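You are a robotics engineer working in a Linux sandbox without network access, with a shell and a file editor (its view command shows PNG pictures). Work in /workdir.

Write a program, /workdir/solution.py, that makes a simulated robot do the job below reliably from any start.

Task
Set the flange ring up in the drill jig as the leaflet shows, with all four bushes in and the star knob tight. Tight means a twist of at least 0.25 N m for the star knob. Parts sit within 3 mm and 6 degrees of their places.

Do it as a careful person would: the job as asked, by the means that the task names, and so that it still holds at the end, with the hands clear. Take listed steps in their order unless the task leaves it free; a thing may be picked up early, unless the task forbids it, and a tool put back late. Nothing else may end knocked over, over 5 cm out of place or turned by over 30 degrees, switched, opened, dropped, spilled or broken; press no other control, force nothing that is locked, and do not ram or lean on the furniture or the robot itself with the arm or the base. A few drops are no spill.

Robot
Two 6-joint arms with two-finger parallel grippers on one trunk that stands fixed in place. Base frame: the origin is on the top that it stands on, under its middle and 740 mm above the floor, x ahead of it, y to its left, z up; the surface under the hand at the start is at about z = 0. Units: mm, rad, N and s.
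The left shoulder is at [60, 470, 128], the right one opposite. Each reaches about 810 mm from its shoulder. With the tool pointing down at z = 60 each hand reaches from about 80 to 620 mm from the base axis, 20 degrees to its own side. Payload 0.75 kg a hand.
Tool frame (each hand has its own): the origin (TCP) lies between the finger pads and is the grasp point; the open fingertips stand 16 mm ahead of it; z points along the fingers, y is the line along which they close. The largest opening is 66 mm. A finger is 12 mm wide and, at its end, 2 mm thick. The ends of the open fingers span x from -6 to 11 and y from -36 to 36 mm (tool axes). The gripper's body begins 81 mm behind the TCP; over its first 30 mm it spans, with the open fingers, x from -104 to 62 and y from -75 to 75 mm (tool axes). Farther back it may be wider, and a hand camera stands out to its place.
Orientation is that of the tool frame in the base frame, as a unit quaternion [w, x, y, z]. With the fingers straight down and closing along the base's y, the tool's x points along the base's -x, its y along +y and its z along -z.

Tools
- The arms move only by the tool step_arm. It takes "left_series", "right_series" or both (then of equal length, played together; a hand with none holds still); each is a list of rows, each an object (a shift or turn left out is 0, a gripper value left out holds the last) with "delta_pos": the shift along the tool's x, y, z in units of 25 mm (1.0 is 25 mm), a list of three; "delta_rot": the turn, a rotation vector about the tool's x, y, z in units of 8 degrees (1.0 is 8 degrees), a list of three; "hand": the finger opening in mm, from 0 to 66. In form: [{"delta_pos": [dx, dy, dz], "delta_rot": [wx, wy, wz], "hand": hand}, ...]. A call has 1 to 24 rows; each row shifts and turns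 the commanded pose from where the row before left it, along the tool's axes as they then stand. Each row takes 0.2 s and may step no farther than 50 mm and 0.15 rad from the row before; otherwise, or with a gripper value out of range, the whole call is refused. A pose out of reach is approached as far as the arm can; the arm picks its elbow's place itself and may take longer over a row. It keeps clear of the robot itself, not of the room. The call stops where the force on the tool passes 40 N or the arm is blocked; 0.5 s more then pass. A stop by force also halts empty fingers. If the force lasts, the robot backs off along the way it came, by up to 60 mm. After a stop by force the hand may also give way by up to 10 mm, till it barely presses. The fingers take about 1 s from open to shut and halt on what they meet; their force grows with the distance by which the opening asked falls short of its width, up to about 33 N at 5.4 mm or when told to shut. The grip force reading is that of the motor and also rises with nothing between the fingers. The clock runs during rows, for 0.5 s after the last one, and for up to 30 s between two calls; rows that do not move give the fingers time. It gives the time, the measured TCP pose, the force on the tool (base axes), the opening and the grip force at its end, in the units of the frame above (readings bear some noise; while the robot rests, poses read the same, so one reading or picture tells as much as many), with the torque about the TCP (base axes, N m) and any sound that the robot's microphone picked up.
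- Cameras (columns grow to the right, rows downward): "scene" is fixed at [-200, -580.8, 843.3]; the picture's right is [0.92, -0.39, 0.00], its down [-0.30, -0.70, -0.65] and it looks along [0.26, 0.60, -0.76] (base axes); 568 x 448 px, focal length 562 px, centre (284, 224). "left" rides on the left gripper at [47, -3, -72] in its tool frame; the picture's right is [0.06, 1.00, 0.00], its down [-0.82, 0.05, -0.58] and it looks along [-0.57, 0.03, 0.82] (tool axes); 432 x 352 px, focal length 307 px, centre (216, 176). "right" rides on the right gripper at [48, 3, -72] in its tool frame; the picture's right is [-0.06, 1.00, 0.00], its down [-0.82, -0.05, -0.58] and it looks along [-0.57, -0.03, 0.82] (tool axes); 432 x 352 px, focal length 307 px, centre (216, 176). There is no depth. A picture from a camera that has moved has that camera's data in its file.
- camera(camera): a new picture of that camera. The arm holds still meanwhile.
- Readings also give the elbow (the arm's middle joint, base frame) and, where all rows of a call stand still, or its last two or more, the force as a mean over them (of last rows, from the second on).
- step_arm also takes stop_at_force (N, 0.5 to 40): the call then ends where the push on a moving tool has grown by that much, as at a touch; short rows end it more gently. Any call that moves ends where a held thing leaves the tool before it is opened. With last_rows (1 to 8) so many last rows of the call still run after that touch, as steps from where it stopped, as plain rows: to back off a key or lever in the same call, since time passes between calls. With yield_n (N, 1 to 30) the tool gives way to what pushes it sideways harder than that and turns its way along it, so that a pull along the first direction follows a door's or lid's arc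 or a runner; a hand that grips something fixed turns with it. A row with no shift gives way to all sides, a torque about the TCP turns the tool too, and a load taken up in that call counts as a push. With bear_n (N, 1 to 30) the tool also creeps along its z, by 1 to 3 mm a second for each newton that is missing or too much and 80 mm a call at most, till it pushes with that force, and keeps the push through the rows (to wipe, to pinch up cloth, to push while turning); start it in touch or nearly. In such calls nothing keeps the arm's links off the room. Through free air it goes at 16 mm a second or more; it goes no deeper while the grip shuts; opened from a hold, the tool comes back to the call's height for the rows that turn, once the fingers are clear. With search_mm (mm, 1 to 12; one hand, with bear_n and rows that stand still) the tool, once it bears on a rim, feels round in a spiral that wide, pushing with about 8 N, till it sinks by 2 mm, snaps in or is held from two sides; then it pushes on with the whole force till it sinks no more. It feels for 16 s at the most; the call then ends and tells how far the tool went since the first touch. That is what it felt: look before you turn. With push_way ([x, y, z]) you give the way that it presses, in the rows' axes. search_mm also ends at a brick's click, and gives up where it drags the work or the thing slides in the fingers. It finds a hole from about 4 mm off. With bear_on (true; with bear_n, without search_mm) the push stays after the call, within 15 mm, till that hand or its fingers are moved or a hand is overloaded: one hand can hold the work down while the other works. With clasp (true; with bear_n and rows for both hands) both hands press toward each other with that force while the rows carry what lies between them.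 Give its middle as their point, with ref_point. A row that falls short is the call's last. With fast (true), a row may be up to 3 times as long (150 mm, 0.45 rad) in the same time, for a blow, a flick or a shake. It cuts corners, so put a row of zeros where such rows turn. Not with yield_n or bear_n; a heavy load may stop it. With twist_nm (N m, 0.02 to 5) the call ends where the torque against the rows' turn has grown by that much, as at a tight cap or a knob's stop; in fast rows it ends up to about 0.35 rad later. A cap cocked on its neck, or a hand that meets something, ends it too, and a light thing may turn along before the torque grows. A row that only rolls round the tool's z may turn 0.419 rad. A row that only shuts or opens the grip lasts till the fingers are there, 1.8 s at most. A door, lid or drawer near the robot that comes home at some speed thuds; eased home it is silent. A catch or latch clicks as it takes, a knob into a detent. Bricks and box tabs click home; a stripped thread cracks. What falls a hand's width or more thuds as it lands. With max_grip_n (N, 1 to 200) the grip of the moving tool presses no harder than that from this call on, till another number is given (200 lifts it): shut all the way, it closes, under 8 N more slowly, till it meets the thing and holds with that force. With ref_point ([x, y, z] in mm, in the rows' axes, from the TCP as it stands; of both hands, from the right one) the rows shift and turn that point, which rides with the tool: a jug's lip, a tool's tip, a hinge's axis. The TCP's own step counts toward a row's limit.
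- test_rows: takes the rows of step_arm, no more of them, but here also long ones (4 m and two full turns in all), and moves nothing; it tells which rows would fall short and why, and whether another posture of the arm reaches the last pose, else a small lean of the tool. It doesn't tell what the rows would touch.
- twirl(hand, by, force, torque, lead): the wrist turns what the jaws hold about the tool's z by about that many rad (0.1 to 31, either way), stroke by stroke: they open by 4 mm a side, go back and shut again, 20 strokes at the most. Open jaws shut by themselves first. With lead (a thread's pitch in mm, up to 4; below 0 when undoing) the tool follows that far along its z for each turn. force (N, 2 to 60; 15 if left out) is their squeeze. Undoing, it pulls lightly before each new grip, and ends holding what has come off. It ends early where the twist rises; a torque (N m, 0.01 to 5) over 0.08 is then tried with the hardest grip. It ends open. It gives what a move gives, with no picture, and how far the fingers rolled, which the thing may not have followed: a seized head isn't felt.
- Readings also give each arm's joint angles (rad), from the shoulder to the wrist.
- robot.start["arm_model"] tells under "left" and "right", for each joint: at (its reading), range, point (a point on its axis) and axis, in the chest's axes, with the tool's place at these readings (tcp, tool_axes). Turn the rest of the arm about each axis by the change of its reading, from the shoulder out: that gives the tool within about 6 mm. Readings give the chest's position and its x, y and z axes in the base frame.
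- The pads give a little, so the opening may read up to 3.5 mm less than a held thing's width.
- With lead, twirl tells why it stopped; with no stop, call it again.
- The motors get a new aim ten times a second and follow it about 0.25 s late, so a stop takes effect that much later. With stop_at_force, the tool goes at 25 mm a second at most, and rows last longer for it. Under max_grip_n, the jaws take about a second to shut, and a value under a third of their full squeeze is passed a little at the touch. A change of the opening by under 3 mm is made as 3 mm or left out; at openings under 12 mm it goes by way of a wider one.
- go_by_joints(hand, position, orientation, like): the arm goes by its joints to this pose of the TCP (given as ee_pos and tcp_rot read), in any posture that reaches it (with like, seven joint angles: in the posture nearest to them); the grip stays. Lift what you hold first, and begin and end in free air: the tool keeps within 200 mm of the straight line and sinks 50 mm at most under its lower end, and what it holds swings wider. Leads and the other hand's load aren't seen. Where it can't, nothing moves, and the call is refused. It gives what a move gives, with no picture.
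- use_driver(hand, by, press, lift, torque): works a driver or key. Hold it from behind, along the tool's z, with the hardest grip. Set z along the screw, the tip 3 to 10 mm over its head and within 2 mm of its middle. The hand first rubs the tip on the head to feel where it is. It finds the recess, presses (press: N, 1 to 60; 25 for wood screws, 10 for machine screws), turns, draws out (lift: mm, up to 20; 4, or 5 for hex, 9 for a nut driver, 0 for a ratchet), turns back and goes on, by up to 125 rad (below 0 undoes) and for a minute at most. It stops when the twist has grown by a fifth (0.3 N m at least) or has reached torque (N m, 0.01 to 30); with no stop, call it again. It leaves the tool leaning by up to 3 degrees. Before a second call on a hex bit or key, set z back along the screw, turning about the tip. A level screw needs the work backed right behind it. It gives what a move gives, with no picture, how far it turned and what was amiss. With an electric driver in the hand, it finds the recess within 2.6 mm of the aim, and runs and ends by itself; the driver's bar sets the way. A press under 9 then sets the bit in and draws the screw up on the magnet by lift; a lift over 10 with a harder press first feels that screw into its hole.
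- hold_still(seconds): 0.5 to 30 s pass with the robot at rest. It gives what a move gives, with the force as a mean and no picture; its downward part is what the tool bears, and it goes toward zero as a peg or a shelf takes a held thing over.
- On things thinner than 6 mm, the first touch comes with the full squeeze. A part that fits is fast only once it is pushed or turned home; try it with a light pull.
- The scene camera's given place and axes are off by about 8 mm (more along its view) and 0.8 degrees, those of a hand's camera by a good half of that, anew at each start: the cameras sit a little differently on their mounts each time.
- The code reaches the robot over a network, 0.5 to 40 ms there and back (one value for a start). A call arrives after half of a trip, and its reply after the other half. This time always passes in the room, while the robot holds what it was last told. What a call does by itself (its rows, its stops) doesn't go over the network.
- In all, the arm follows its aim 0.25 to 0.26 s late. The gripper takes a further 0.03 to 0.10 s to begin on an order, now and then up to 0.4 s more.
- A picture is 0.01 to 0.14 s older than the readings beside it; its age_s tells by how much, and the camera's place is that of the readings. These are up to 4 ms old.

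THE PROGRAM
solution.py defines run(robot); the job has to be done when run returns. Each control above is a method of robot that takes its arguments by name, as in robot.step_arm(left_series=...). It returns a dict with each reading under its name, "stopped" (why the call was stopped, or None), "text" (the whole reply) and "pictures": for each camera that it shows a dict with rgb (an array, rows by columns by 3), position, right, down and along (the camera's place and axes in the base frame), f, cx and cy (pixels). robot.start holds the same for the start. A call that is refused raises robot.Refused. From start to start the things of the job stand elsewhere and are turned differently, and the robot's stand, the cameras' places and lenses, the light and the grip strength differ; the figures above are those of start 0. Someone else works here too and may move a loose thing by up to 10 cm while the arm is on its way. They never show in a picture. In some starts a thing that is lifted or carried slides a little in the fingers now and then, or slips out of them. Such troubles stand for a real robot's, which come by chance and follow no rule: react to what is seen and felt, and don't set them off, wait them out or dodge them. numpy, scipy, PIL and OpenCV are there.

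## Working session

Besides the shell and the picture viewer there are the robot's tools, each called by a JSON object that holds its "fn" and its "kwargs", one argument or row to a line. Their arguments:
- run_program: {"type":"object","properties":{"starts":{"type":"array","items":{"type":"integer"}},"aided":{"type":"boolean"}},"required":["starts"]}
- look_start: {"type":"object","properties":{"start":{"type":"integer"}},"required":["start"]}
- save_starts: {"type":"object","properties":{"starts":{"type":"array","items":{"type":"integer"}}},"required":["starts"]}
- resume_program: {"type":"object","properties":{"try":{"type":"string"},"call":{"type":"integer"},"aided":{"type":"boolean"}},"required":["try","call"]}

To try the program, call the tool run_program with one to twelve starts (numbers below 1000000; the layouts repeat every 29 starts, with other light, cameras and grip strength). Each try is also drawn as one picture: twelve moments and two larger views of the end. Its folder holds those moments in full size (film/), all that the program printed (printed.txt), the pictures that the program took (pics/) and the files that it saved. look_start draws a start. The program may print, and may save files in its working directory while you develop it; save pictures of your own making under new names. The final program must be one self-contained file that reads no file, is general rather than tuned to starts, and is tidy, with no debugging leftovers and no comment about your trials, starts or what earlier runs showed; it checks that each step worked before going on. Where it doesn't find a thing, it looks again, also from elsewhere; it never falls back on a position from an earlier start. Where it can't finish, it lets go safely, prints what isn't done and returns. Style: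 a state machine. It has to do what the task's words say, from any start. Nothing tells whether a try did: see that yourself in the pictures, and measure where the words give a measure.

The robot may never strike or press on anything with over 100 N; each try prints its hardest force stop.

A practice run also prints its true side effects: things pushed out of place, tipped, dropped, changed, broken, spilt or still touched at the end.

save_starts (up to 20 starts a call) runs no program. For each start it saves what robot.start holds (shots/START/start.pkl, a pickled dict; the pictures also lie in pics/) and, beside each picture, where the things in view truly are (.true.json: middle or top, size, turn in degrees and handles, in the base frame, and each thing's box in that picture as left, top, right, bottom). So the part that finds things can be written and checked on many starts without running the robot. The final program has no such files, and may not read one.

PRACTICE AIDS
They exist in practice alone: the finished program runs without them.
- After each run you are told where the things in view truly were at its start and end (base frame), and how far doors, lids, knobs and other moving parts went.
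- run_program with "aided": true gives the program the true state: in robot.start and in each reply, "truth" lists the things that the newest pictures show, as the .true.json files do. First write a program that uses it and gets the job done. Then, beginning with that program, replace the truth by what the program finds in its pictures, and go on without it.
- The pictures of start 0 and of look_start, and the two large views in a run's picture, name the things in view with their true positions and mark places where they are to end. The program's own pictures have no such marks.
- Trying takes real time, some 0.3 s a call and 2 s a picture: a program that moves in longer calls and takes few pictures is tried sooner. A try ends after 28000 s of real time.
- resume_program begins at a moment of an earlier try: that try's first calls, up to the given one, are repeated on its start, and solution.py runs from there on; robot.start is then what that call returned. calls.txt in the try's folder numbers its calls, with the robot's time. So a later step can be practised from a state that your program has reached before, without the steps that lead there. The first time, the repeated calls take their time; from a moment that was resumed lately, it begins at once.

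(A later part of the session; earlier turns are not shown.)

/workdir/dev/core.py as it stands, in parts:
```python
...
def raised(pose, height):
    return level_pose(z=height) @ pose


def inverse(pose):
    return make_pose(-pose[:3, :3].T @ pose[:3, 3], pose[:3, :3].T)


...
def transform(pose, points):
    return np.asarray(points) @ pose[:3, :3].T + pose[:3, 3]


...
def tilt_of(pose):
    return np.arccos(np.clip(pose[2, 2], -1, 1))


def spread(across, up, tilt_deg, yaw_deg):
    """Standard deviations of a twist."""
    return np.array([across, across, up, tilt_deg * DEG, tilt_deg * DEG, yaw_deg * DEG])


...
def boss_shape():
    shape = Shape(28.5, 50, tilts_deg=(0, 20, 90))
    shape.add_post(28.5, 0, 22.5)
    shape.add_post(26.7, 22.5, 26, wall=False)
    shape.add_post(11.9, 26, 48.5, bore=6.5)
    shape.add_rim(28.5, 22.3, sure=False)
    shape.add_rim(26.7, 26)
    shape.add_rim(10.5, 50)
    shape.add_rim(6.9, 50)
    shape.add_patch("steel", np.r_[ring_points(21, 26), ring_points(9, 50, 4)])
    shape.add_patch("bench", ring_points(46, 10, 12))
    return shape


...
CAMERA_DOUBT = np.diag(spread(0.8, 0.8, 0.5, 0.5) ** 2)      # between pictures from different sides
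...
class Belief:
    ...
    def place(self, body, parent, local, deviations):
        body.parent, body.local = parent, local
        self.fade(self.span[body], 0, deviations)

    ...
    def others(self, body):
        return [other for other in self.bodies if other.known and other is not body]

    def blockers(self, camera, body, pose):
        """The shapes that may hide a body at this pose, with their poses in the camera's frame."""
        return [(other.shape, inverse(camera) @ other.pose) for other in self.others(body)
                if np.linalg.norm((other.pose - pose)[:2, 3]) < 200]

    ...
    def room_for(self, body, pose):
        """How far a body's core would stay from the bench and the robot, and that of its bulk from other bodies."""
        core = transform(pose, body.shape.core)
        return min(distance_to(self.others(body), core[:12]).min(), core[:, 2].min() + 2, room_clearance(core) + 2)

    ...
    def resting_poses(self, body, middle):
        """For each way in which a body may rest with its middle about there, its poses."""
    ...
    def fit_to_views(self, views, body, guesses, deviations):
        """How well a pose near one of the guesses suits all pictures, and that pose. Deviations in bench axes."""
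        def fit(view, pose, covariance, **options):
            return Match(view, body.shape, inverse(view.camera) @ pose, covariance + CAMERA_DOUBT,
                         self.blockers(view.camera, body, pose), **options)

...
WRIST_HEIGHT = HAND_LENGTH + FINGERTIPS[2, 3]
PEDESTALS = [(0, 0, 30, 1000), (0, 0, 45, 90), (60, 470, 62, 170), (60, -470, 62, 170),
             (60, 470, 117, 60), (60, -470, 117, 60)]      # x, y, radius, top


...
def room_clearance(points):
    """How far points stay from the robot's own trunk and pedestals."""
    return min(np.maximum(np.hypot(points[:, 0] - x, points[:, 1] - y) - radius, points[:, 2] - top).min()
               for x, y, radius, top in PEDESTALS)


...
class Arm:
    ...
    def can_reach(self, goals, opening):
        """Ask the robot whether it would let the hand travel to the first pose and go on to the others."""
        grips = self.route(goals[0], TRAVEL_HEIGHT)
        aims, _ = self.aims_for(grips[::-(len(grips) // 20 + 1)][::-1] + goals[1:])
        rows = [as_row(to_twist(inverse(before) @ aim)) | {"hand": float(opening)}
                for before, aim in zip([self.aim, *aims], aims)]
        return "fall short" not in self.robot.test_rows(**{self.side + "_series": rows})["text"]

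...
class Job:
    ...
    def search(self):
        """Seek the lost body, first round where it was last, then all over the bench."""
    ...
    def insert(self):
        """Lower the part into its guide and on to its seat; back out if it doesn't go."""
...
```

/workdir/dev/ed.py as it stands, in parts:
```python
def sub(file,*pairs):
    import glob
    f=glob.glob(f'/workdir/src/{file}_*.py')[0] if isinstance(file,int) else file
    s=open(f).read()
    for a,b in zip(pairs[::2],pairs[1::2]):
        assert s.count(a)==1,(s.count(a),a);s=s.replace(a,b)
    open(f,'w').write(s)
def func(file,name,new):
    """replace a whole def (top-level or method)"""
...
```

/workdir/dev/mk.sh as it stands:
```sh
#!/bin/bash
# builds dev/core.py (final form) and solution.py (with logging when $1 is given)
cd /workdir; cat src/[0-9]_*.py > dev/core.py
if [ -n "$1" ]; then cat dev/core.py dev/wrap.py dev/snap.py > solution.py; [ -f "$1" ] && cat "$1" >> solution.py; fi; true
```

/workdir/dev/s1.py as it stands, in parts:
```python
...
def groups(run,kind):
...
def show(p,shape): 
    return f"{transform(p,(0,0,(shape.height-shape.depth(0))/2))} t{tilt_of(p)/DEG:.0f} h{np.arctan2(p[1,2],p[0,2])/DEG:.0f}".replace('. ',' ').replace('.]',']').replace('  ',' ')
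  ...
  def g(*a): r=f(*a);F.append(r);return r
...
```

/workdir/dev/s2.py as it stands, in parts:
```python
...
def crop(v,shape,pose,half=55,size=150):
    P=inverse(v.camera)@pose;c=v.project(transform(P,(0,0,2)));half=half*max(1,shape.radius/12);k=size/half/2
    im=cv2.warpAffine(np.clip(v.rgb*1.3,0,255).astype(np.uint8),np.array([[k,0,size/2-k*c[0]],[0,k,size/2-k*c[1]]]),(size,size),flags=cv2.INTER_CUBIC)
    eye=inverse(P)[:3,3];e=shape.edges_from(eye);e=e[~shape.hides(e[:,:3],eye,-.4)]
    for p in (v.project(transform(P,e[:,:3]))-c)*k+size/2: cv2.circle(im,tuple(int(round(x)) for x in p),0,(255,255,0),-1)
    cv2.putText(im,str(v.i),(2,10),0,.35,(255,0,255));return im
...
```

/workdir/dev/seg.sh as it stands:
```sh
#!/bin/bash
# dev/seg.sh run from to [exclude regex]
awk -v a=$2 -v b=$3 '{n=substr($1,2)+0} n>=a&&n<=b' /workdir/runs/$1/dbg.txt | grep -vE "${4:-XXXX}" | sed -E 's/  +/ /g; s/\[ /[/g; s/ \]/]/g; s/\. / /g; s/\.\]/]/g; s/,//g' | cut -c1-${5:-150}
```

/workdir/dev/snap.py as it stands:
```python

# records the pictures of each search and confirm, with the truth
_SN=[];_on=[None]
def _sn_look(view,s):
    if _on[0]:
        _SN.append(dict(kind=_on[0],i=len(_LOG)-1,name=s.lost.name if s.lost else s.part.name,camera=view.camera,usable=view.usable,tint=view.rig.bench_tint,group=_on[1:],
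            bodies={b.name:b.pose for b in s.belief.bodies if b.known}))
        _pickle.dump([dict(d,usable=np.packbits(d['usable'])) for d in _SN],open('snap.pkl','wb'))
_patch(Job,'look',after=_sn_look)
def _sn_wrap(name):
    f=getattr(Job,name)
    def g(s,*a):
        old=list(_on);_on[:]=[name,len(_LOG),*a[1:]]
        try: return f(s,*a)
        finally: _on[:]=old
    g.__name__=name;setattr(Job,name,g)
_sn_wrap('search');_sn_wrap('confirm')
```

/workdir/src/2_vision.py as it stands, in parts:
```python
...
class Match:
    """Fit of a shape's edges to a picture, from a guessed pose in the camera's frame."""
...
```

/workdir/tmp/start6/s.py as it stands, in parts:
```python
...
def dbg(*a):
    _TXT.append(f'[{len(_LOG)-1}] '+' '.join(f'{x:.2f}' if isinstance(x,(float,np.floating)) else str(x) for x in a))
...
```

```bash
cd /workdir; cat dev/ed.py; python3 - <<'E'
import sys;sys.path.insert(0,'dev')
from ed import *
sub(4,'''PEDESTALS = [(0, 0, 30, 1000), (0, 0, 45, 90), (60, 470, 62, 170), (60, -470, 62, 170),
             (60, 470, 117, 60), (60, -470, 117, 60)]      # x, y, radius, top
''','''# The trunk, which leans back, its foot, and the arms' pedestals: from x, to x, y to either side, radius, top.
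ROBOT_BODY = [(-400, 0, 0, 30, 1000), (0, 0, 0, 45, 90),
              (60, 60, 470, 62, 170), (60, 60, 470, 117, 60), (-100, 60, 470, 55, 90)]
''','''    return min(np.maximum(np.hypot(points[:, 0] - x, points[:, 1] - y) - radius, points[:, 2] - top).min()
               for x, y, radius, top in PEDESTALS)
''','''    x, y, z = points.T
    return min(np.maximum(np.hypot(x - np.clip(x, back, front), abs(y) - aside) - radius, z - top).min()
               for back, front, aside, radius, top in ROBOT_BODY)
''','''would let the hand travel to the first pose and go on to the others."""''','''would let the hand travel to the first pose, go on to the others and rise again."""''',
'''[::-1] + goals[1:])''','''[::-1] + goals[1:] + [raised(goals[-1], 60)])''')
E
grep -n PEDESTALS src/*; for s in 1043 2001 2005; do grep -E "DROP|NOTE confirm|skipped" runs/028_start$s/dbg.txt | cut -c1-120 | head -24; echo; done; cat dev/s1.py dev/s2.py
```

```text
def sub(file,*pairs):
    import glob
    f=glob.glob(f'/workdir/src/{file}_*.py')[0] if isinstance(file,int) else file
    s=open(f).read()
    for a,b in zip(pairs[::2],pairs[1::2]):
        assert s.count(a)==1,(s.count(a),a);s=s.replace(a,b)
    open(f,'w').write(s)
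def func(file,name,new):
    """replace a whole def (top-level or method)"""
    import glob,re
    f=glob.glob(f'/workdir/src/{file}_*.py')[0];L=open(f).read().split('\n')
    i,=[n for n,l in enumerate(L) if re.match(rf'\s*def {name}\(',l)];ind=len(L[i])-len(L[i].lstrip());j=i+1
    while j<len(L) and (not L[j].strip() or len(L[j])-len(L[j].lstrip())>ind): j+=1
    while not L[j-1].strip(): j-=1
    L[i:j+(not new)]=new.strip('\n').split('\n') if new else [];open(f,'w').write('\n'.join(L))
[50] DROP rest button 1 [ 286. -239.   43.]
[77] NOTE confirm True rest button 1 [ 129. -208.   57.] 129 [ 132. -210.   54.] 1
[98] NOTE confirm False rest button 1 [ 226. -257.    8.] 58
[114] NOTE confirm False rest button 1 [ 192. -266.   -0.] 6
[130] NOTE confirm True rest button 1 [ 292. -240.    9.] 2 [ 284. -240.   17.] 0
[203] DROP rest button 3 [265. -93. 131.]
[235] NOTE confirm True rest button 3 [ 280. -120.   12.] 83 [ 279. -133.    9.] 91
[297] NOTE confirm True rest button 3 [ 199. -315.    1.] 34 [ 200. -321.    8.] 89
[370] NOTE confirm True centring boss [ 212. -264.    0.] 0 [ 213. -264.    1.] 1
[474] DROP drill bush 1 [118. -40.  80.]
[496] DROP drill bush 2 [264.  94. 133.]
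[525] NOTE confirm True drill bush 2 [279. 142.  23.] 84 [278. 142.  26.] 90
[859] NOTE skipped drill bush 2
[907] DROP drill bush 4 [175. -38.  90.]
[932] NOTE confirm True drill bush 4 [180. -51.  62.] 82 [179. -48.  66.] 89
[1006] DROP star knob [147. -68. 118.]

[54] DROP rest button 1 [177. 125. 131.]
[83] NOTE confirm False rest button 1 [ 151. -225.   22.] 83
[102] NOTE confirm True rest button 1 [113. 182.   4.] 86 [112. 182.   8.] 89
[210] DROP rest button 3 [136.  26.  48.]
[239] NOTE confirm True rest button 3 [ 150. -226.   33.] 75 [ 146. -244.   39.] 40
[393] NOTE skipped rest button 3
[442] DROP flange ring [188.  72. 123.]
[472] NOTE confirm True flange ring [151.  58.  35.] 23 [150.  58.  35.] 24
[515] NOTE confirm True flange ring [152.  62.  35.] 22 [152.  62.  35.] 22
[564] DROP bush plate [ 277. -159.   49.]
[591] NOTE confirm True bush plate [ 276. -163.    0.] 0 [ 276. -161.    0.] 0
[638] DROP drill bush 1 [219. -82. 130.]
[673] NOTE confirm True drill bush 1 [ 196. -181.    5.] 92 [ 199. -180.   10.] 90
[716] DROP drill bush 2 [180.  92.  80.]
[748] NOTE confirm True drill bush 2 [185.  50.  64.] 88 [184.  52.  67.] 89
[822] DROP drill bush 3 [124.  90.  83.]
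[843] DROP drill bush 4 [124.  33. 116.]
[876] NOTE confirm False drill bush 4 [105.   6.  56.] 76
[890] NOTE confirm True drill bush 4 [-69. 235.   2.] 87 [-66. 232.  10.] 90
[961] DROP thrust collar [ 170. -125.  121.]
[987] NOTE confirm True thrust collar [ 170. -125.    0.] 0 [ 170. -126.    1.] 0

[54] DROP rest button 1 [109. -64. 132.]
[83] NOTE confirm False rest button 1 [163. 228.  32.] 47
[98] NOTE confirm False rest button 1 [165. 247.  22.] 2
[119] NOTE confirm False rest button 1 [168. 262.  29.] 38
[133] NOTE confirm False rest button 1 [219. 216.  15.] 92
[148] NOTE confirm False rest button 1 [ 266. -159.    5.] 39
[153] NOTE confirm False rest button 1 [ -5. -73.   1.] 74
[169] NOTE confirm True rest button 1 [ 164. -195.   56.] 128 [ 153. -194.   55.] 70
[190] NOTE confirm False rest button 1 [ 188. -268.    3.] 21
[210] NOTE confirm False rest button 1 [ 157. -276.    4.] 159
[222] NOTE confirm False rest button 1 [294.  63.  13.] 87
[237] NOTE confirm False rest button 1 [162. 226.  31.] 84
[254] NOTE confirm False rest button 1 [ 133. -273.    4.] 65
[268] NOTE confirm False rest button 1 [ 241. -183.   11.] 45
[283] NOTE confirm False rest button 1 [ 217. -286.    3.] 43
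[297] NOTE confirm False rest button 1 [ 155. -259.    1.] 30
[311] NOTE confirm False rest button 1 [ 141. -301.    4.] 38
[326] NOTE confirm False rest button 1 [154. 250.  26.] 68
[339] NOTE confirm True rest button 1 [-115. -422.    5.] 121 [-115. -422.    9.] 90
[457] NOTE confirm False rest button 1 [169. 228.  37.] 131
[475] NOTE confirm False rest button 1 [150. 239.  27.] 41
[492] NOTE confirm False rest button 1 [ 217. -286.    2.] 41
[508] NOTE confirm False rest button 1 [186. 226.  25.] 40
[525] NOTE confirm False rest button 1 [ 235. -188.   16.] 38

# offline test of settle on recorded confirm views: s1.py run...
import sys,pickle,glob,time,types;sys.path.insert(0,'/workdir/dev')
from core import *
np.set_printoptions(precision=0,suppress=True,linewidth=200)
def groups(run,kind):
    L=pickle.load(open(run+'/log.pkl','rb'));S=[s for s in pickle.load(open(run+'/snap.pkl','rb')) if s['kind']==kind]
    job=Job(types.SimpleNamespace(start=L[0][2]))
    for g,ss in itertools.groupby(sorted(S,key=lambda s:s['group'][0]),key=lambda s:s['group'][0]):
        ss=list(ss);views=[];T=[]
        for b in job.belief.bodies:
            b.parent=None;b.local=ss[0]['bodies'].get(b.name)
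            if b.name==ss[0]['name']: body=b;b.local=None
        for s in ss:
            r=L[s['i']][2];(side,p),=r['pictures'].items();rig=job.arms[side=='right'].rig;rig.bench_tint=s['tint']
            v=View(p,rig,66);v.camera=s['camera'];v.usable=np.unpackbits(s['usable']).reshape(v.usable.shape);v.i=s['i'];v.tint;views.append(v)
            v.truth=[t for t in r['truth'] if t['name']==body.name.rstrip('1234 ') and not any(o.name[:9]==body.name[:9] and np.linalg.norm(o.pose[:3,3]-t['centre'])<13 for o in job.belief.others(body))];T+=v.truth
        yield job,body,views,ss[0]['group'][1:],T
def show(p,shape): 
    return f"{transform(p,(0,0,(shape.height-shape.depth(0))/2))} t{tilt_of(p)/DEG:.0f} h{np.arctan2(p[1,2],p[0,2])/DEG:.0f}".replace('. ',' ').replace('.]',']').replace('  ',' ')
if __name__=='__main__':
  F=[];f=Belief.fit_to_views
  def g(*a): r=f(*a);F.append(r);return r
  Belief.fit_to_views=g
  for run in sys.argv[1:]:
    for job,body,views,(pose,),T in groups(run,'confirm'):
        F.clear();t0=time.time();ok=job.belief.settle(views,body,pose)
        t=min(T,key=lambda t:np.linalg.norm(t['centre']-pose[:3,3]),default=None)
        near=t and np.linalg.norm(t['centre'][:2]-pose[:2,3])<25
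        B=sorted(F[:-1],key=lambda f:-f[0]);alt=next((b for b in B if b[1][:3,2]@B[0][1][:3,2]<.8),B[-1])
        print(run.split('start')[1],views[0].i,body.name[-8:],len(views),ok,'T',near and f"{np.array(t['centre'],int)} t{t['tilt']}",f'| {B[0][0]:.2f}',f'r{job.belief.room_for(body,B[0][1]):.0f}',ok and f'=t{tilt_of(body.pose)/DEG:.0f}',show(B[0][1],body.shape),f'| alt {alt[0]:.2f} t{tilt_of(alt[1])/DEG:.0f} | loose {F[-1][0]:.2f} t{tilt_of(F[-1][1])/DEG:.0f} {time.time()-t0:.0f}s')
# crops of confirm views with the settled outline: s2.py run idx ... 
from s1 import *
import os
def crop(v,shape,pose,half=55,size=150):
    P=inverse(v.camera)@pose;c=v.project(transform(P,(0,0,2)));half=half*max(1,shape.radius/12);k=size/half/2
    im=cv2.warpAffine(np.clip(v.rgb*1.3,0,255).astype(np.uint8),np.array([[k,0,size/2-k*c[0]],[0,k,size/2-k*c[1]]]),(size,size),flags=cv2.INTER_CUBIC)
    eye=inverse(P)[:3,3];e=shape.edges_from(eye);e=e[~shape.hides(e[:,:3],eye,-.4)]
    for p in (v.project(transform(P,e[:,:3]))-c)*k+size/2: cv2.circle(im,tuple(int(round(x)) for x in p),0,(255,255,0),-1)
    cv2.putText(im,str(v.i),(2,10),0,.35,(255,0,255));return im
T=[];G={}
for a in sys.argv[1:]:
    if '_' in a: run='runs/'+a;continue
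    for job,body,views,(pose,),_ in groups(run,'confirm'):
        if views[0].i==int(a):
            p=body.pose if job.belief.settle(views,body,pose) else pose
            T+=[crop(v,body.shape,p) for v in views];break
n=int(os.environ.get('N',9))
while len(T)%n: T.append(T[0]*0)
cv2.imwrite('tmp/a.png',np.vstack([np.hstack(T[i:i+n]) for i in range(0,len(T),n)])[...,::-1])
```

```bash
cd /workdir; export OMP_NUM_THREADS=1; dev/mk.sh; (python3 dev/s1.py runs/028_start1043 runs/028_start2001 > tmp/o1 &  python3 dev/s1.py runs/028_start2017 runs/028_start2021 runs/028_start2003 > tmp/o2; wait); cat tmp/o1 tmp/o2 | cut -c1-170
```

```text
1043 70 button 1 3 True T False | 0.30 r8 =t1 [ 132 -210  55] t1 h-73 | alt 0.30 t40 | loose 0.22 t130 2s
1043 90 button 1 3 False T False | 0.22 r4 False [ 203 -260  10] t0 h77 | alt 0.16 t125 | loose 0.08 t34 1s
1043 106 button 1 3 False T False | 0.19 r5 False [ 198 -272  11] t0 h-93 | alt 0.18 t179 | loose 0.16 t24 1s
1043 122 button 1 3 True T [ 283 -237   17] t0 | 0.68 r4 =t0 [ 284 -240  18] t0 h-167 | alt 0.38 t179 | loose 0.63 t4 1s
1043 227 button 3 3 True T [ 282 -121    8] t90 | 0.33 r7 =t91 [ 280 -132  9] t91 h77 | alt 0.26 t0 | loose 0.23 t73 1s
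1043 289 button 3 3 True T [ 200 -318    8] t90 | 0.57 r6 =t89 [ 200 -321  8] t89 h153 | alt 0.27 t70 | loose 0.29 t35 1s
1043 362 ing boss 3 True T [ 212 -262   25] t0 | 0.68 r8 =t1 [ 212 -264  26] t1 h-144 | alt 0.11 t89 | loose 0.68 t1 1s
1043 517 l bush 2 3 True T [277 146  25] t91 | 0.51 r4 =t90 [279 144 26] t90 h44 | alt 0.29 t40 | loose 0.52 t90 2s
1043 925 l bush 4 3 True T [180 -49  65] t90 | 0.64 r3 =t89 [179 -50 66] t89 h-91 | alt 0.29 t126 | loose 0.62 t88 2s
2001 75 button 1 3 False T False | 0.24 r3 False [ 148 -239  39] t125 h157 | alt 0.24 t39 | loose 0.12 t83 2s
2001 94 button 1 3 True T [116 182   8] t90 | 0.60 r6 =t89 [113 182  8] t89 h-16 | alt 0.33 t70 | loose 0.60 t89 1s
2001 231 button 3 3 True T False | 0.30 r10 =t40 [ 145 -244  39] t40 h156 | alt 0.28 t126 | loose 0.25 t61 3s
2001 464 nge ring 3 True T [149  54  43] t23 | 0.24 r7 =t24 [144 53 53] t2 h170 | alt 0.18 t20 | loose 0.60 t24 1s
2001 508 nge ring 3 True T [150  59  43] t22 | 0.20 r8 =t22 [150 58 52] t2 h-161 | alt 0.18 t20 | loose 0.58 t22 1s
2001 583 sh plate 3 True T [ 278 -182   14] t0 | 0.60 r5 =t0 [ 276 -161  14] t0 h-14 | alt 0.60 t0 | loose 0.60 t0 1s
2001 665 l bush 1 3 True T [ 195 -184    9] t90 | 0.57 r5 =t90 [ 197 -180  10] t90 h-180 | alt 0.31 t124 | loose 0.57 t90 2s
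2001 741 l bush 2 3 True T [187  48  66] t89 | 0.54 r3 =t89 [185 52 67] t89 h-19 | alt 0.30 t124 | loose 0.36 t77 2s
2001 867 l bush 4 3 False T False | 0.21 r3 False [100 -7 24] t70 h68 | alt 0.19 t125 | loose 0.15 t78 2s
2001 886 l bush 4 2 True T [-62 231   9] t91 | 0.56 r5 =t90 [-67 231 10] t90 h-143 | alt 0.25 t40 | loose 0.40 t81 1s
2001 979 t collar 3 True T [ 168 -129    6] t0 | 0.60 r6 =t0 [ 170 -126  7] t0 h20 | alt 0.23 t57 | loose 0.60 t1 1s
2017 110 button 2 3 True T [144   5  24] t90 | 0.48 r4 =t90 [142  2 24] t90 h38 | alt 0.29 t40 | loose 0.30 t28 1s
2017 185 button 3 3 True T [131 -76  22] t21 | 0.33 r5 =t23 [127 -79 19] t0 h128 | alt 0.31 t40 | loose 0.53 t23 1s
2017 240 ing boss 3 True T [273  35  25] t0 | 0.62 r9 =t0 [272 32 26] t0 h97 | alt 0.17 t89 | loose 0.62 t0 1s
2017 292 ing boss 3 False T False | 0.19 r17 False [291 -41 29] t91 h-29 | alt 0.19 t19 | loose 0.31 t129 1s
2017 319 ing boss 3 False T False | 0.16 r10 False [258 279 49] t19 h-164 | alt 0.16 t90 | loose 0.16 t101 1s
2017 337 ing boss 3 False T False | 0.17 r14 False [180 -27 45] t90 h-87 | alt 0.16 t1 | loose 0.16 t85 1s
2017 370 ing boss 2 False T False | 0.12 r16 False [ 436 -389  28] t90 h9 | alt 0.10 t1 | loose 0.05 t93 0s
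2017 427 ing boss 3 False T [288 -27  23] t124 | 0.15 r16 False [278 -15 28] t91 h78 | alt 0.14 t21 | loose 0.12 t26 1s
2021 98 button 2 3 True T [ 222 -103    8] t90 | 0.59 r6 =t89 [226 -97  8] t89 h-162 | alt 0.30 t40 | loose 0.35 t98 1s
2021 198 button 3 1 True T [312 -73  11] t180 | 0.32 r6 =t179 [312 -70 11] t179 h-99 | alt 0.31 t40 | loose 0.44 t3 1s
2021 377 l bush 1 3 True T [113  66  63] t18 | 0.35 r7 =t20 [109 71 62] t2 h-179 | alt 0.31 t180 | loose 0.65 t20 1s
2021 469 l bush 3 3 True T [325 239  29] t0 | 0.60 r15 =t0 [322 244 29] t0 h-113 | alt 0.28 t40 | loose 0.60 t1 1s
2021 535 l bush 4 3 True T [326 309  18] t0 | 0.65 r4 =t1 [323 314 18] t1 h-62 | alt 0.26 t40 | loose 0.65 t1 1s
2021 601 t collar 3 True T [146  78  62] t0 | 0.64 r3 =t1 [144 83 63] t1 h-161 | alt 0.27 t55 | loose 0.61 t2 2s
2021 614 t collar 3 True T [146  78  62] t0 | 0.64 r3 =t1 [144 82 63] t1 h-154 | alt 0.27 t55 | loose 0.64 t1 2s
2021 627 t collar 3 True T [146  78  62] t0 | 0.64 r3 =t1 [144 82 62] t1 h-150 | alt 0.27 t54 | loose 0.65 t1 2s
2021 640 t collar 3 True T [146  78  62] t0 | 0.64 r3 =t1 [144 82 63] t1 h-153 | alt 0.28 t57 | loose 0.63 t1 2s
2021 653 t collar 3 True T [146  78  62] t0 | 0.64 r3 =t1 [144 82 63] t1 h-155 | alt 0.26 t57 | loose 0.64 t2 1s
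2021 666 t collar 3 True T [146  78  62] t0 | 0.65 r3 =t1 [144 82 62] t1 h-147 | alt 0.28 t57 | loose 0.66 t1 2s
2021 679 t collar 3 True T [146  78  62] t0 | 0.65 r3 =t1 [144 82 63] t1 h-149 | alt 0.27 t57 | loose 0.65 t1 2s
2021 692 t collar 3 True T [146  78  62] t0 | 0.65 r3 =t1 [144 82 63] t1 h-159 | alt 0.29 t57 | loose 0.65 t1 1s
2021 705 t collar 3 True T [146  78  62] t0 | 0.63 r3 =t1 [144 82 63] t1 h-156 | alt 0.29 t55 | loose 0.63 t1 2s
2021 718 t collar 3 True T [146  78  62] t0 | 0.65 r3 =t1 [144 82 62] t1 h-148 | alt 0.27 t54 | loose 0.65 t1 2s
2021 731 t collar 3 True T [146  78  62] t0 | 0.64 r3 =t1 [144 82 63] t1 h-147 | alt 0.28 t54 | loose 0.62 t2 1s
2021 744 t collar 3 True T [146  78  62] t0 | 0.64 r3 =t1 [144 82 62] t1 h-149 | alt 0.27 t54 | loose 0.64 t1 1s
2021 757 t collar 3 True T [146  78  62] t0 | 0.65 r3 =t1 [144 82 63] t1 h-150 | alt 0.27 t54 | loose 0.65 t1 1s
2021 770 t collar 3 True T [146  78  62] t0 | 0.64 r3 =t1 [144 82 62] t1 h-147 | alt 0.27 t56 | loose 0.64 t1 1s
2021 783 t collar 3 True T [146  78  62] t0 | 0.63 r3 =t1 [144 82 63] t1 h-144 | alt 0.28 t57 | loose 0.63 t1 1s
2003 72 button 1 3 True T [195  62  23] t22 | 0.33 r10 =t22 [195 61 27] t40 h58 | alt 0.31 t1 | loose 0.63 t22 1s
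2003 191 ing boss 3 True T [172 257  25] t0 | 0.68 r8 =t0 [176 259 26] t0 h47 | alt 0.15 t90 | loose 0.68 t0 1s
2003 260 nge ring 3 True T [286 258   8] t0 | 0.67 r6 =t1 [290 259  8] t1 h-72 | alt 0.23 t19 | loose 0.67 t1 0s
2003 329 sh plate 3 True T [ 240 -159   14] t0 | 0.47 r5 =t0 [ 240 -141  15] t0 h132 | alt 0.47 t0 | loose 0.47 t0 1s
2003 403 l bush 1 3 True T [   2 -242   18] t0 | 0.47 r5 =t1 [  1 -238  19] t1 h41 | alt 0.20 t40 | loose 0.47 t1 1s
2003 478 l bush 2 3 True T [181  89  63] t18 | 0.33 r8 =t18 [179 91 62] t2 h128 | alt 0.31 t40 | loose 0.56 t18 2s
2003 576 l bush 4 2 True T [  39 -105   18] t0 | 0.57 r3 =t0 [ 39 -101  17] t0 h78 | alt 0.27 t41 | loose 0.57 t1 1s
2003 671 tar knob 3 True T [ 163 -290   14] t0 | 0.50 r4 =t0 [ 160 -287  13] t0 h55 | alt 0.36 t180 | loose 0.50 t0 1s
```

```bash
cd /workdir; export OMP_NUM_THREADS=1; cat dev/s1all.sh; R=$(grep -l "NOTE confirm" runs/02[1-7]_*/dbg.txt runs/028_start{1031,2005,2007,2025}/dbg.txt | xargs -n1 dirname); echo $R | wc -w; (timeout 560 python3 dev/s1.py $(echo $R | tr ' ' '\n' | awk 'NR%2') > tmp/o3 2>&1 &  timeout 560 python3 dev/s1.py $(echo $R | tr ' ' '\n' | awk 'NR%2==0') > tmp/o4 2>&1; wait); cat tmp/o[1-4] > tmp/oall; wc -l tmp/oall; python3 - <<'E'
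import re
T=[];F=[]
for l in open('/workdir/tmp/oall'):
    m=re.search(r'\| ([\d.]+) r.*loose ([\d.]+)',l)
    if not m: print(l[:100]);continue
    v=max(float(m[1]),.85*float(m[2]))
    (F if 'T False' in l or 'T None' in l else T).append((v,l.strip()))
print(len(T),len(F))
for v,l in sorted(T)[:22]: print('T %.2f'%v,l[:150])
for v,l in sorted(F)[::-1][:10]: print('F %.2f'%v,l[:150])
E
```

```text
cd /workdir; export OMP_NUM_THREADS=1
(timeout 560 python3 dev/s1.py runs/018_start{2009,2013,2015,2023,13} > tmp/s1a.txt 2>&1 &  timeout 560 python3 dev/s1.py runs/018_start{2019,2011,2,6} runs/017_start{0,1015,1051,1057} > tmp/s1b.txt 2>&1; wait)
cat tmp/s1[ab].txt | grep -E "T \[" | sed -E 's/ +/ /g; s/\[[^]]*\] //g; s/ h-?[0-9]+//; s/ [0-9]+s$//; s/ \|//g; s/(l bush|button) //; s/ (True|False) T//; s/alt /a/; s/loose /l/; s/0\././g' | paste - - -
echo FALSE $(cat tmp/s1[ab].txt | grep -vE "T \[" | sed -E 's/.*T (False|None) \| ([0-9.]+) (\[[^]]*\]).*/\2\3/; s/ +/,/g' | sort -r | head -14)
18
201 tmp/oall
140 61
T 0.15 2017 427 ing boss 3 False T [288 -27  23] t124 | 0.15 r16 False [278 -15 28] t91 h78 | alt 0.14 t21 | loose 0.12 t26 1s
T 0.28 2007 497 l bush 2 3 False T [293 126  29] t0 | 0.28 r4 False [290 125 28] t179 h90 | alt 0.22 t125 | loose 0.23 t2 1s
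T 0.33 1043 227 button 3 3 True T [ 282 -121    8] t90 | 0.33 r7 =t91 [ 280 -132  9] t91 h77 | alt 0.26 t0 | loose 0.23 t73 1s
T 0.34 1031 347 l bush 1 3 True T [ 111 -247    9] t90 | 0.34 r3 =t72 [ 104 -250  9] t72 h-139 | alt 0.23 t0 | loose 0.19 t104 1s
T 0.37 2021 198 button 3 1 True T [312 -73  11] t180 | 0.32 r6 =t179 [312 -70 11] t179 h-99 | alt 0.31 t40 | loose 0.44 t3 1s
T 0.40 1035 471 l bush 3 3 True T [217 123   9] t90 | 0.40 r1 =t90 [218 128  9] t90 h119 | alt 0.24 t124 | loose 0.31 t94 2s
T 0.43 1035 297 sh plate 3 True T [141  56  74] t16 | 0.20 r13 =t17 [147 47 79] t2 h152 | alt 0.15 t1 | loose 0.51 t17 1s
T 0.44 1045 364 l bush 1 3 True T [284  93  25] t90 | 0.44 r3 =t90 [280 94 26] t90 h180 | alt 0.21 t40 | loose 0.31 t100 2s
T 0.44 21 372 l bush 1 3 True T [328  49  25] t89 | 0.44 r3 =t89 [324 48 26] t89 h-68 | alt 0.26 t124 | loose 0.40 t82 1s
T 0.44 1031 261 sh plate 3 True T [153 -55  72] t9 | 0.30 r14 =t9 [150 -43 77] t2 h146 | alt 0.18 t1 | loose 0.52 t9 1s
T 0.45 1047 441 l bush 4 3 True T [123  34  63] t30 | 0.45 r7 =t37 [127 33 66] t37 h153 | alt 0.27 t0 | loose 0.51 t27 2s
T 0.45 2017 185 button 3 3 True T [131 -76  22] t21 | 0.33 r5 =t23 [127 -79 19] t0 h128 | alt 0.31 t40 | loose 0.53 t23 1s
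T 0.47 1071 520 l bush 3 3 True T [269 -44  13] t180 | 0.47 r5 =t179 [269 -47 12] t179 h-151 | alt 0.31 t0 | loose 0.22 t142 2s
T 0.47 2003 329 sh plate 3 True T [ 240 -159   14] t0 | 0.47 r5 =t0 [ 240 -141  15] t0 h132 | alt 0.47 t0 | loose 0.47 t0 1s
T 0.47 2003 403 l bush 1 3 True T [   2 -242   18] t0 | 0.47 r5 =t1 [  1 -238  19] t1 h41 | alt 0.20 t40 | loose 0.47 t1 1s
T 0.47 22 121 button 3 2 True T [ 352 -115    8] t90 | 0.47 r6 =t90 [ 347 -115  8] t90 h-38 | alt 0.30 t40 | loose 0.50 t91 1s
T 0.48 1071 75 button 1 3 True T [105 -61  22] t18 | 0.37 r4 =t21 [108 -63 19] t1 h-46 | alt 0.26 t40 | loose 0.56 t21 1s
T 0.48 2003 478 l bush 2 3 True T [181  89  63] t18 | 0.33 r8 =t18 [179 91 62] t2 h128 | alt 0.31 t40 | loose 0.56 t18 2s
T 0.48 1045 281 sh plate 3 True T [ 30 276  14] t0 | 0.48 r6 =t0 [ 24 259 15] t0 h2 | alt 0.48 t0 | loose 0.48 t0 1s
T 0.48 2017 110 button 2 3 True T [144   5  24] t90 | 0.48 r4 =t90 [142  2 24] t90 h38 | alt 0.29 t40 | loose 0.30 t28 1s
T 0.49 1041 567 tar knob 3 True T [ 107 -140   18] t49 | 0.49 r7 =t49 [ 111 -137  17] t49 h-88 | alt 0.30 t180 | loose 0.22 t9 1s
T 0.49 1043 908 l bush 4 3 True T [ 119 -267    9] t90 | 0.49 r5 =t90 [ 122 -269  10] t90 h120 | alt 0.29 t70 | loose 0.27 t91 1s
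F 0.67 1071 245 button 3 3 False T False | 0.67 r-3 False [102 -61 17] t1 h58 | alt 0.30 t40 | loose 0.62 t5 2s
F 0.32 2005 90 button 1 3 False T False | 0.23 r4 False [167 242 35] t70 h121 | alt 0.22 t179 | loose 0.38 t9 1s
F 0.32 2005 75 button 1 3 False T False | 0.19 r0 False [167 237 32] t90 h-44 | alt 0.17 t125 | loose 0.38 t25 2s
F 0.32 1043 400 l bush 2 3 False T False | 0.32 r-2 False [151 -58 79] t40 h139 | alt 0.31 t40 | loose 0.23 t92 4s
F 0.31 2005 162 button 1 3 True T False | 0.31 r3 =t70 [ 154 -194  55] t70 h27 | alt 0.27 t39 | loose 0.10 t133 2s
F 0.31 2005 593 button 1 3 False T False | 0.24 r4 False [166 242 35] t70 h115 | alt 0.19 t125 | loose 0.36 t16 3s
F 0.30 2005 335 button 1 2 True T False | 0.30 r-9 =t70 [-116 -422  9] t90 h-136 | alt 0.29 t70 | loose 0.25 t116 1s
F 0.30 2001 231 button 3 3 True T False | 0.30 r10 =t40 [ 145 -244  39] t40 h156 | alt 0.28 t126 | loose 0.25 t61 3s
F 0.30 1043 70 button 1 3 True T False | 0.30 r8 =t1 [ 132 -210  55] t1 h-73 | alt 0.30 t40 | loose 0.22 t130 2s
F 0.30 1043 476 l bush 2 3 False T False | 0.30 r-2 False [150 -67 80] t40 h-140 | alt 0.27 t179 | loose 0.21 t154 5s
```

```bash
cd /workdir; export OMP_NUM_THREADS=1; python3 dev/s2.py 028_start2007 497 028_start1043 227 027_start1031 347 028_start1031 347 028_start1043 70 028_start2001 231 028_start2005 162 ; grep -E "DROP|NOTE confirm" runs/028_start2007/dbg.txt | cut -c1-110 | tail -8
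```

```text
[449] DROP drill bush 1 [116. -33. 129.]
[471] DROP drill bush 2 [287.  99. 130.]
[505] NOTE confirm False drill bush 2 [310. 133.  10.] 33
[521] NOTE confirm True drill bush 2 [300. 116.  15.] 28 [291. 125.  28.] 0
[569] DROP drill bush 3 [172. -88.  81.]
[595] DROP drill bush 4 [168. -33.  83.]
[613] DROP thrust collar [155. 182.  26.]
[640] NOTE confirm True thrust collar [155. 181.   0.] 0 [155. 181.   0.] 1
```

View /workdir/tmp/a.png

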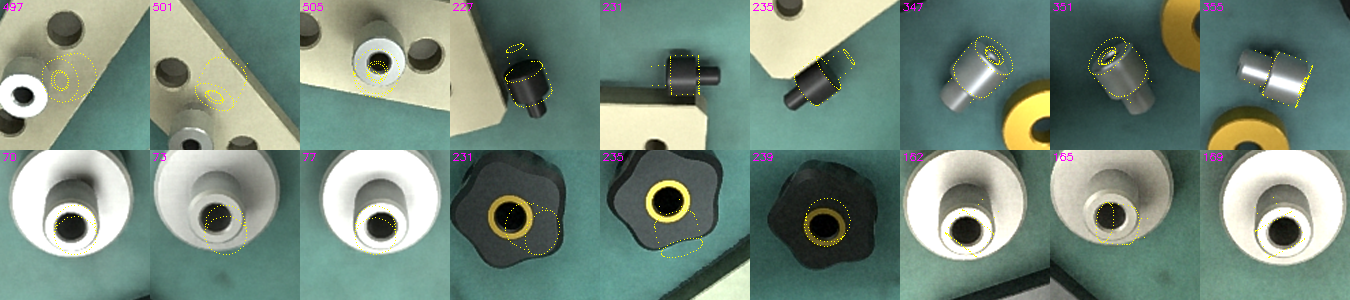

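```bash
cd /workdir; export OMP_NUM_THREADS=1; python3 - <<'E'
import sys;sys.path.insert(0,'dev')
from ed import *
func(3,'settle','''
    def settle(self, views, body, guess):
        """Work out from close pictures how a sighted body lies; tell whether it is there at all."""
        fits = []
        for _ in range(2):
            merit, pose = self.fit_to_views(views, body, [guess], spread(5, 5, 10, 10))
            fits.append((0.85 * merit, pose))
            fits += [self.fit_to_views(views, body, poses, spread(4, 0.5, 0.7, 12))
                     for poses in self.resting_poses(body, transform(guess, (0, 0, body.shape.height / 2)))]
            guess = max(fits, key=lambda fit: fit[0])[1]
        fits = [fit for fit in fits if fit[0] > 0.36 and self.room_for(body, fit[1]) > -1]
        if fits:
            self.place(body, None, max(fits, key=lambda fit: fit[0])[1], spread(1.5, 1.5, 0.7, 3 * bool(body.shape.period)))
        return body.known
''')
sub(1,'tilts_deg=(0, 20, 90))','tilts_deg=(0, 20, 90, 124))')
E
dev/mk.sh
cat > dev/s3.sh <<'E'
cd /workdir; export OMP_NUM_THREADS=1
R=$(grep -l "NOTE confirm" runs/02[1-8]_*/dbg.txt | xargs -n1 dirname)
(python3 dev/s1.py $(echo $R | tr ' ' '\n' | awk 'NR%2') > tmp/o3 2>&1 &  python3 dev/s1.py $(echo $R | tr ' ' '\n' | awk 'NR%2==0') > tmp/o4 2>&1; wait); cat tmp/o[34] > tmp/oall
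python3 - <<'F'
import re
T=[];F=[]
for l in open('/workdir/tmp/oall'):
    m=re.search(r'\| ([\d.]+) r.*loose ([\d.]+)',l)
    if not m: print(l[:100]);continue
    v=max(float(m[1]),.85*float(m[2]))
    (F if 'T False' in l or 'T None' in l else T).append((v,l.strip()))
print(len(T),len(F))
for v,l in sorted(T)[:10]: print('T %.2f'%v,l[:150])
for v,l in T:
    m=re.search(r'\] t(\d+) \|.*=t(\d+)',l)
    if m and abs(int(m[1])-int(m[2]))>8: print('W %.2f'%v,l[:150])
for v,l in sorted(F)[::-1][:10]: print('F %.2f'%v,l[:150])
F
E
python3 - <<'E'
import sys;sys.path.insert(0,'/workdir/dev')
from ed import *
sub('/workdir/dev/s1.py',"def g(*a): r=f(*a);F.append(r);return r","LO=[]\n  def g(*a): r=f(*a);(LO if a[-1][2]>1 else F).append(r);return r","F.clear();t0=time.time();ok=job.belief.settle(views,body,pose)","F.clear();LO.clear();t0=time.time();ok=job.belief.settle(views,body,pose);F.append(max(LO,key=lambda f:f[0]))")
E
bash dev/s3.sh
```

```text
140 61
T 0.33 1043 227 button 3 3 False T [ 282 -121    8] t90 | 0.33 r7 False [ 280 -132  9] t91 h77 | alt 0.30 t125 | loose 0.35 t92 2s
T 0.37 2021 198 button 3 1 False T [312 -73  11] t180 | 0.36 r5 False [312 -71 11] t179 h102 | alt 0.31 t40 | loose 0.44 t3 1s
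T 0.40 1035 471 l bush 3 3 True T [217 123   9] t90 | 0.40 r1 =t90 [218 128  9] t90 h119 | alt 0.24 t124 | loose 0.40 t91 4s
T 0.43 1035 297 sh plate 3 True T [141  56  74] t16 | 0.20 r11 =t17 [143 46 80] t4 h160 | alt 0.15 t1 | loose 0.51 t17 3s
T 0.44 1045 364 l bush 1 3 True T [284  93  25] t90 | 0.44 r3 =t90 [280 94 26] t90 h180 | alt 0.23 t125 | loose 0.33 t102 4s
T 0.44 21 372 l bush 1 3 True T [328  49  25] t89 | 0.44 r3 =t89 [324 48 26] t89 h-68 | alt 0.26 t124 | loose 0.40 t82 3s
T 0.44 1031 261 sh plate 3 True T [153 -55  72] t9 | 0.30 r14 =t9 [150 -43 77] t2 h146 | alt 0.18 t0 | loose 0.52 t9 3s
T 0.45 2017 185 button 3 3 True T [131 -76  22] t21 | 0.37 r9 =t23 [131 -75 26] t40 h-149 | alt 0.33 t0 | loose 0.53 t23 2s
T 0.47 2003 329 sh plate 3 True T [ 240 -159   14] t0 | 0.47 r5 =t0 [ 240 -141  15] t0 h131 | alt 0.47 t0 | loose 0.47 t0 1s
T 0.47 2003 403 l bush 1 3 True T [   2 -242   18] t0 | 0.47 r5 =t1 [  1 -238  19] t1 h41 | alt 0.21 t40 | loose 0.47 t1 3s
W 0.61 11 515 t collar 3 True T [226 -93   6] t180 | 0.61 r5 =t2 [219 -95  6] t2 h43 | alt 0.24 t56 | loose 0.61 t2 3s
F 0.67 1071 245 button 3 3 False T False | 0.67 r-3 False [102 -61 17] t1 h58 | alt 0.30 t40 | loose 0.62 t5 3s
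F 0.47 2017 292 ing boss 3 True T False | 0.47 r8 =t127 [287 -30 24] t127 h15 | alt 0.20 t91 | loose 0.47 t127 2s
F 0.37 2007 144 button 2 3 False T False | 0.37 r-3 False [168 273 23] t39 h93 | alt 0.28 t125 | loose 0.18 t82 5s
F 0.34 2001 231 button 3 3 False T False | 0.31 r7 False [ 151 -245  36] t41 h-122 | alt 0.30 t40 | loose 0.40 t16 5s
F 0.32 2005 90 button 1 3 False T False | 0.23 r4 False [167 242 35] t70 h121 | alt 0.22 t179 | loose 0.38 t9 3s
F 0.32 2005 75 button 1 3 False T False | 0.22 r10 False [160 245 39] t40 h-155 | alt 0.19 t90 | loose 0.38 t25 4s
F 0.32 2005 449 button 1 3 False T False | 0.22 r7 False [165 245 37] t40 h110 | alt 0.20 t179 | loose 0.38 t22 5s
F 0.32 2001 75 button 1 3 False T False | 0.32 r6 False [ 151 -246  35] t41 h-116 | alt 0.28 t180 | loose 0.25 t122 4s
F 0.32 1043 400 l bush 2 3 False T False | 0.32 r-3 False [151 -61 82] t69 h134 | alt 0.31 t70 | loose 0.29 t36 10s
F 0.32 1031 566 l bush 1 3 False T False | 0.32 r-2 False [155 -48 80] t40 h-134 | alt 0.30 t39 | loose 0.29 t37 8s
```

```bash
cd /workdir; export OMP_NUM_THREADS=1; python3 - <<'E'
import sys;sys.path.insert(0,'dev')
from ed import *
sub(3,'''        for _ in range(2):
            merit, pose = self.fit_to_views(views, body''','''        for order in (views, views[::-1]):
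            merit, pose = self.fit_to_views(order, body''','fits += [self.fit_to_views(views, body, poses','fits += [self.fit_to_views(order, body, poses','fit[0] > 0.36','fit[0] > 0.35')
E
dev/mk.sh; bash dev/s3.sh | cut -c1-150 | awk 'NR<5||NR>11'; dev/seg.sh 028_start1043 297 330 '  [mM] ' 220
```

```text
140 61
T 0.33 1043 227 button 3 3 False T [ 282 -121    8] t90 | 0.33 r7 False [ 280 -132  9] t91 h77 | alt 0.30 t90 | loose 0.23 t73 3s
T 0.37 2021 198 button 3 1 True T [312 -73  11] t180 | 0.36 r5 =t179 [312 -71 11] t179 h102 | alt 0.31 t40 | loose 0.44 t3 2s
T 0.40 1035 471 l bush 3 3 True T [217 123   9] t90 | 0.40 r1 =t90 [218 128  9] t90 h119 | alt 0.25 t40 | loose 0.40 t94 4s
W 0.61 11 515 t collar 3 True T [226 -93   6] t180 | 0.61 r5 =t1 [219 -95  7] t1 h44 | alt 0.24 t56 | loose 0.61 t2 3s
F 0.67 1071 245 button 3 3 False T False | 0.67 r-3 False [102 -61 17] t1 h58 | alt 0.30 t40 | loose 0.62 t5 4s
F 0.47 2017 292 ing boss 3 True T False | 0.47 r8 =t127 [287 -30 24] t127 h15 | alt 0.21 t90 | loose 0.44 t125 3s
F 0.39 2007 144 button 2 3 False T False | 0.39 r-3 False [171 274 23] t40 h126 | alt 0.28 t125 | loose 0.18 t82 5s
F 0.35 1043 400 l bush 2 3 False T False | 0.35 r-3 False [146 -57 78] t41 h12 | alt 0.32 t40 | loose 0.23 t92 10s
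F 0.34 2005 75 button 1 3 False T False | 0.19 r0 False [167 237 32] t90 h-44 | alt 0.19 t179 | loose 0.40 t17 5s
F 0.32 2005 90 button 1 3 False T False | 0.23 r4 False [167 242 35] t70 h121 | alt 0.23 t69 | loose 0.38 t9 4s
F 0.32 1031 566 l bush 1 3 False T False | 0.32 r-3 False [149 -48 78] t40 h-16 | alt 0.28 t179 | loose 0.17 t147 9s
F 0.31 2005 534 button 1 2 False T False | 0.31 r-5 False [-108 -419  8] t70 h-179 | alt 0.28 t40 | loose 0.28 t45 1s
F 0.31 2005 162 button 1 3 False T False | 0.31 r3 False [ 154 -194  55] t70 h27 | alt 0.27 t39 | loose 0.29 t56 4s
F 0.31 2001 75 button 1 3 False T False | 0.31 r5 False [ 155 -249  36] t70 h162 | alt 0.28 t180 | loose 0.12 t83 4s
[297] NOTE confirm True rest button 3 [199 -315 1] 34 [200 -321 8] 89
[297] == plan | rest button 3 right t 552.90 tries 6
[299] plan right approach lean 40 roll -75 -46 tilt 89 
[299] == approach | rest button 3 right t 552.90 tries 6
[302] mv [145 -293 52] miss [0 0.9 0.6] [-0 0.5 0.4] F [-0.1 -0.4 0.7] gap 66.00
[304] mv [185 -313 26] miss [0.5 0.4 1.4] [0.1 -0.1 -0.3] F [-4.9 0.9 12.9] gap 27.50
[305] == pick | rest button 3 right t 570.10 tries 6
[306] TEXT step_arm stopped in row 5 (right hand): the force on the tool passed its limit at 48 N (the readings are from after the stop); the commanded pose is now the measured one stops so far: 1 the hardest at 48 N sto
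[306] RETRY rest button 3 recover
[306] == recover | rest button 3 right t 571.70 tries 7
[306] == plan | rest button 3 right t 571.70 tries 7
[308] plan right approach lean 40 roll -75 -47 tilt 89 
[308] == approach | rest button 3 right t 571.70 tries 7
[309] mv [194 -316 134] miss [-0.3 1.8 3.4] [0.8 -0.3 0.1] F [-0.2 -0.3 -1.7] gap 27.90
[312] mv [146 -293 52] miss [-0 -0.1 -3.3] [0.1 0 0.5] F [0.1 0.3 1.7] gap 66.00
[314] mv [185 -313 26] miss [0.6 0.8 -1.7] [0 0.3 0.1] F [-0.6 0.1 2.2] gap 27.90
[315] == pick | rest button 3 right t 586.00 tries 7
[316] mv [197 -320 9] miss [1 -2 -1.3] [0.1 0 -0.7] F [-0.2 0.7 0.8] gap 27.90
[317] mv [197 -320 5] miss [0.7 -0.8 0.4] [-0.3 -0.4 0.1] F [-5.2 0.7 15.2] gap 27.90
[318] mv [197 -320 5] miss [0.7 -0.8 1] [-0.2 -0.3 -0.1] F [-8.3 2.8 21.5] gap 27.90
[319] TEXT step_arm stopped in row 1 (right hand): the force on the tool passed its limit at 40 N (the readings are from after the stop); the commanded pose is now the measured one stops so far: 2 the hardest at 48 N sto
[319] RETRY rest button 3 recover
[319] == recover | rest button 3 right t 590.80 tries 8
[319] == plan | rest button 3 right t 590.80 tries 8
[321] plan right approach lean -50 roll 105 93 tilt 89 
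[321] == approach | rest button 3 right t 590.80 tries 8
[322] mv [197 -321 134] miss [1.3 -1.3 -0.9] [-0 -0.1 -0.3] F [0.3 -0.4 -2.6] gap 17.60
[326] mv [182 -301 83] miss [0.3 0.4 -1] [0.1 0 0.2] F [-1.1 -0.1 1.6] gap 66.00
[328] mv [187 -313 26] miss [0.3 -1 -1] [0.1 -0 -0.2] F [-0.8 0.5 1.7] gap 27.90
[329] == pick | rest button 3 right t 611.80 tries 8
[330] mv [195 -320 7] miss [0.6 -0.4 1.4] [0.1 0.1 -0.3] F [-0.8 0.6 2.1] gap 27.70
```

```bash
cd /workdir; export OMP_NUM_THREADS=1; cat > dev/x5.py <<'E'
from s1 import *
exec(open('dev/s2.py').read().split('T=[];G={}')[0])
np.set_printoptions(precision=2)
T=[]
for job,body,views,(pose,),_ in groups('runs/028_start1043','confirm'):
    if views[0].i==227:
        B=job.belief
        for mid in (transform(pose,(0,0,6)),np.array([281,-127,9.])):
          print(mid)
          for poses in B.resting_poses(body,mid):
            if abs(tilt_of(poses[0])-np.pi/2)<.01 and poses[0][2,3]<12:
                for p in poses[7:11]:
                    m,q=B.fit_to_views(views,body,[p],spread(4,.5,.7,12))
                    ms=[Match(v,body.shape,inverse(v.camera)@q,CAMERA_DOUBT,B.blockers(v.camera,body,q),reaches=(4,2)) for v in views]
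                    print(round(m,2),show(p,body.shape),show(q,body.shape),np.array([(x.merit,x.quality,x.all_round,x.share) for x in ms]).ravel())
                    T+=[crop(v,body.shape,q) for v in views]
n=12
cv2.imwrite('tmp/a.png',np.vstack([np.hstack(T[i:i+n]) for i in range(0,len(T),n)])[...,::-1])
E
python3 dev/x5.py
```

```text
[ 278.82 -126.09   13.1 ]
0.16 [ 283.15 -123.59  8 ] t90 h-150 [ 287.72 -118.42  8.77] t90 h-133 [0.22 0.32 0.27 1.   0.16 0.28 0.24 1.   0.11 0.21 0.14 1.  ]
0.15 [ 281.32 -121.76  8 ] t90 h-120 [ 287.89 -118.79  8.68] t91 h-131 [0.21 0.29 0.25 1.   0.11 0.27 0.17 1.   0.12 0.22 0.16 1.  ]
0.25 [ 278.82 -121.09  8 ] t90 h-90 [ 282.47 -118.76  8.97] t90 h-103 [0.27 0.3  0.27 1.   0.15 0.26 0.16 1.   0.32 0.36 0.32 1.  ]
0.19 [ 276.32 -121.76  8 ] t90 h-60 [ 282.19 -127.39  7.7 ] t91 h-43 [0.18 0.3  0.18 1.   0.22 0.29 0.24 0.61 0.16 0.34 0.27 0.31]
[ 281. -127.    9.]
0.18 [ 285.33 -124.5   8 ] t90 h-150 [ 287.23 -118.63  7.43] t90 h-125 [0.21 0.27 0.24 1.   0.18 0.26 0.26 1.   0.16 0.22 0.19 1.  ]
0.17 [ 283.5 -122.67  8 ] t90 h-120 [ 287.12 -118.21  9.62] t90 h-131 [0.19 0.28 0.24 1.   0.16 0.22 0.24 1.   0.15 0.22 0.18 1.  ]
0.11 [ 281 -122  8] t90 h-90 [ 283.61 -114.95  9.2 ] t90 h-102 [0.1  0.19 0.12 1.   0.11 0.1  0.14 1.   0.13 0.18 0.15 1.  ]
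0.22 [ 278.5 -122.67  8 ] t90 h-60 [ 280.59 -127.48  9.14] t90 h-29 [0.24 0.22 0.24 1.   0.23 0.27 0.23 1.   0.18 0.31 0.22 0.51]
```

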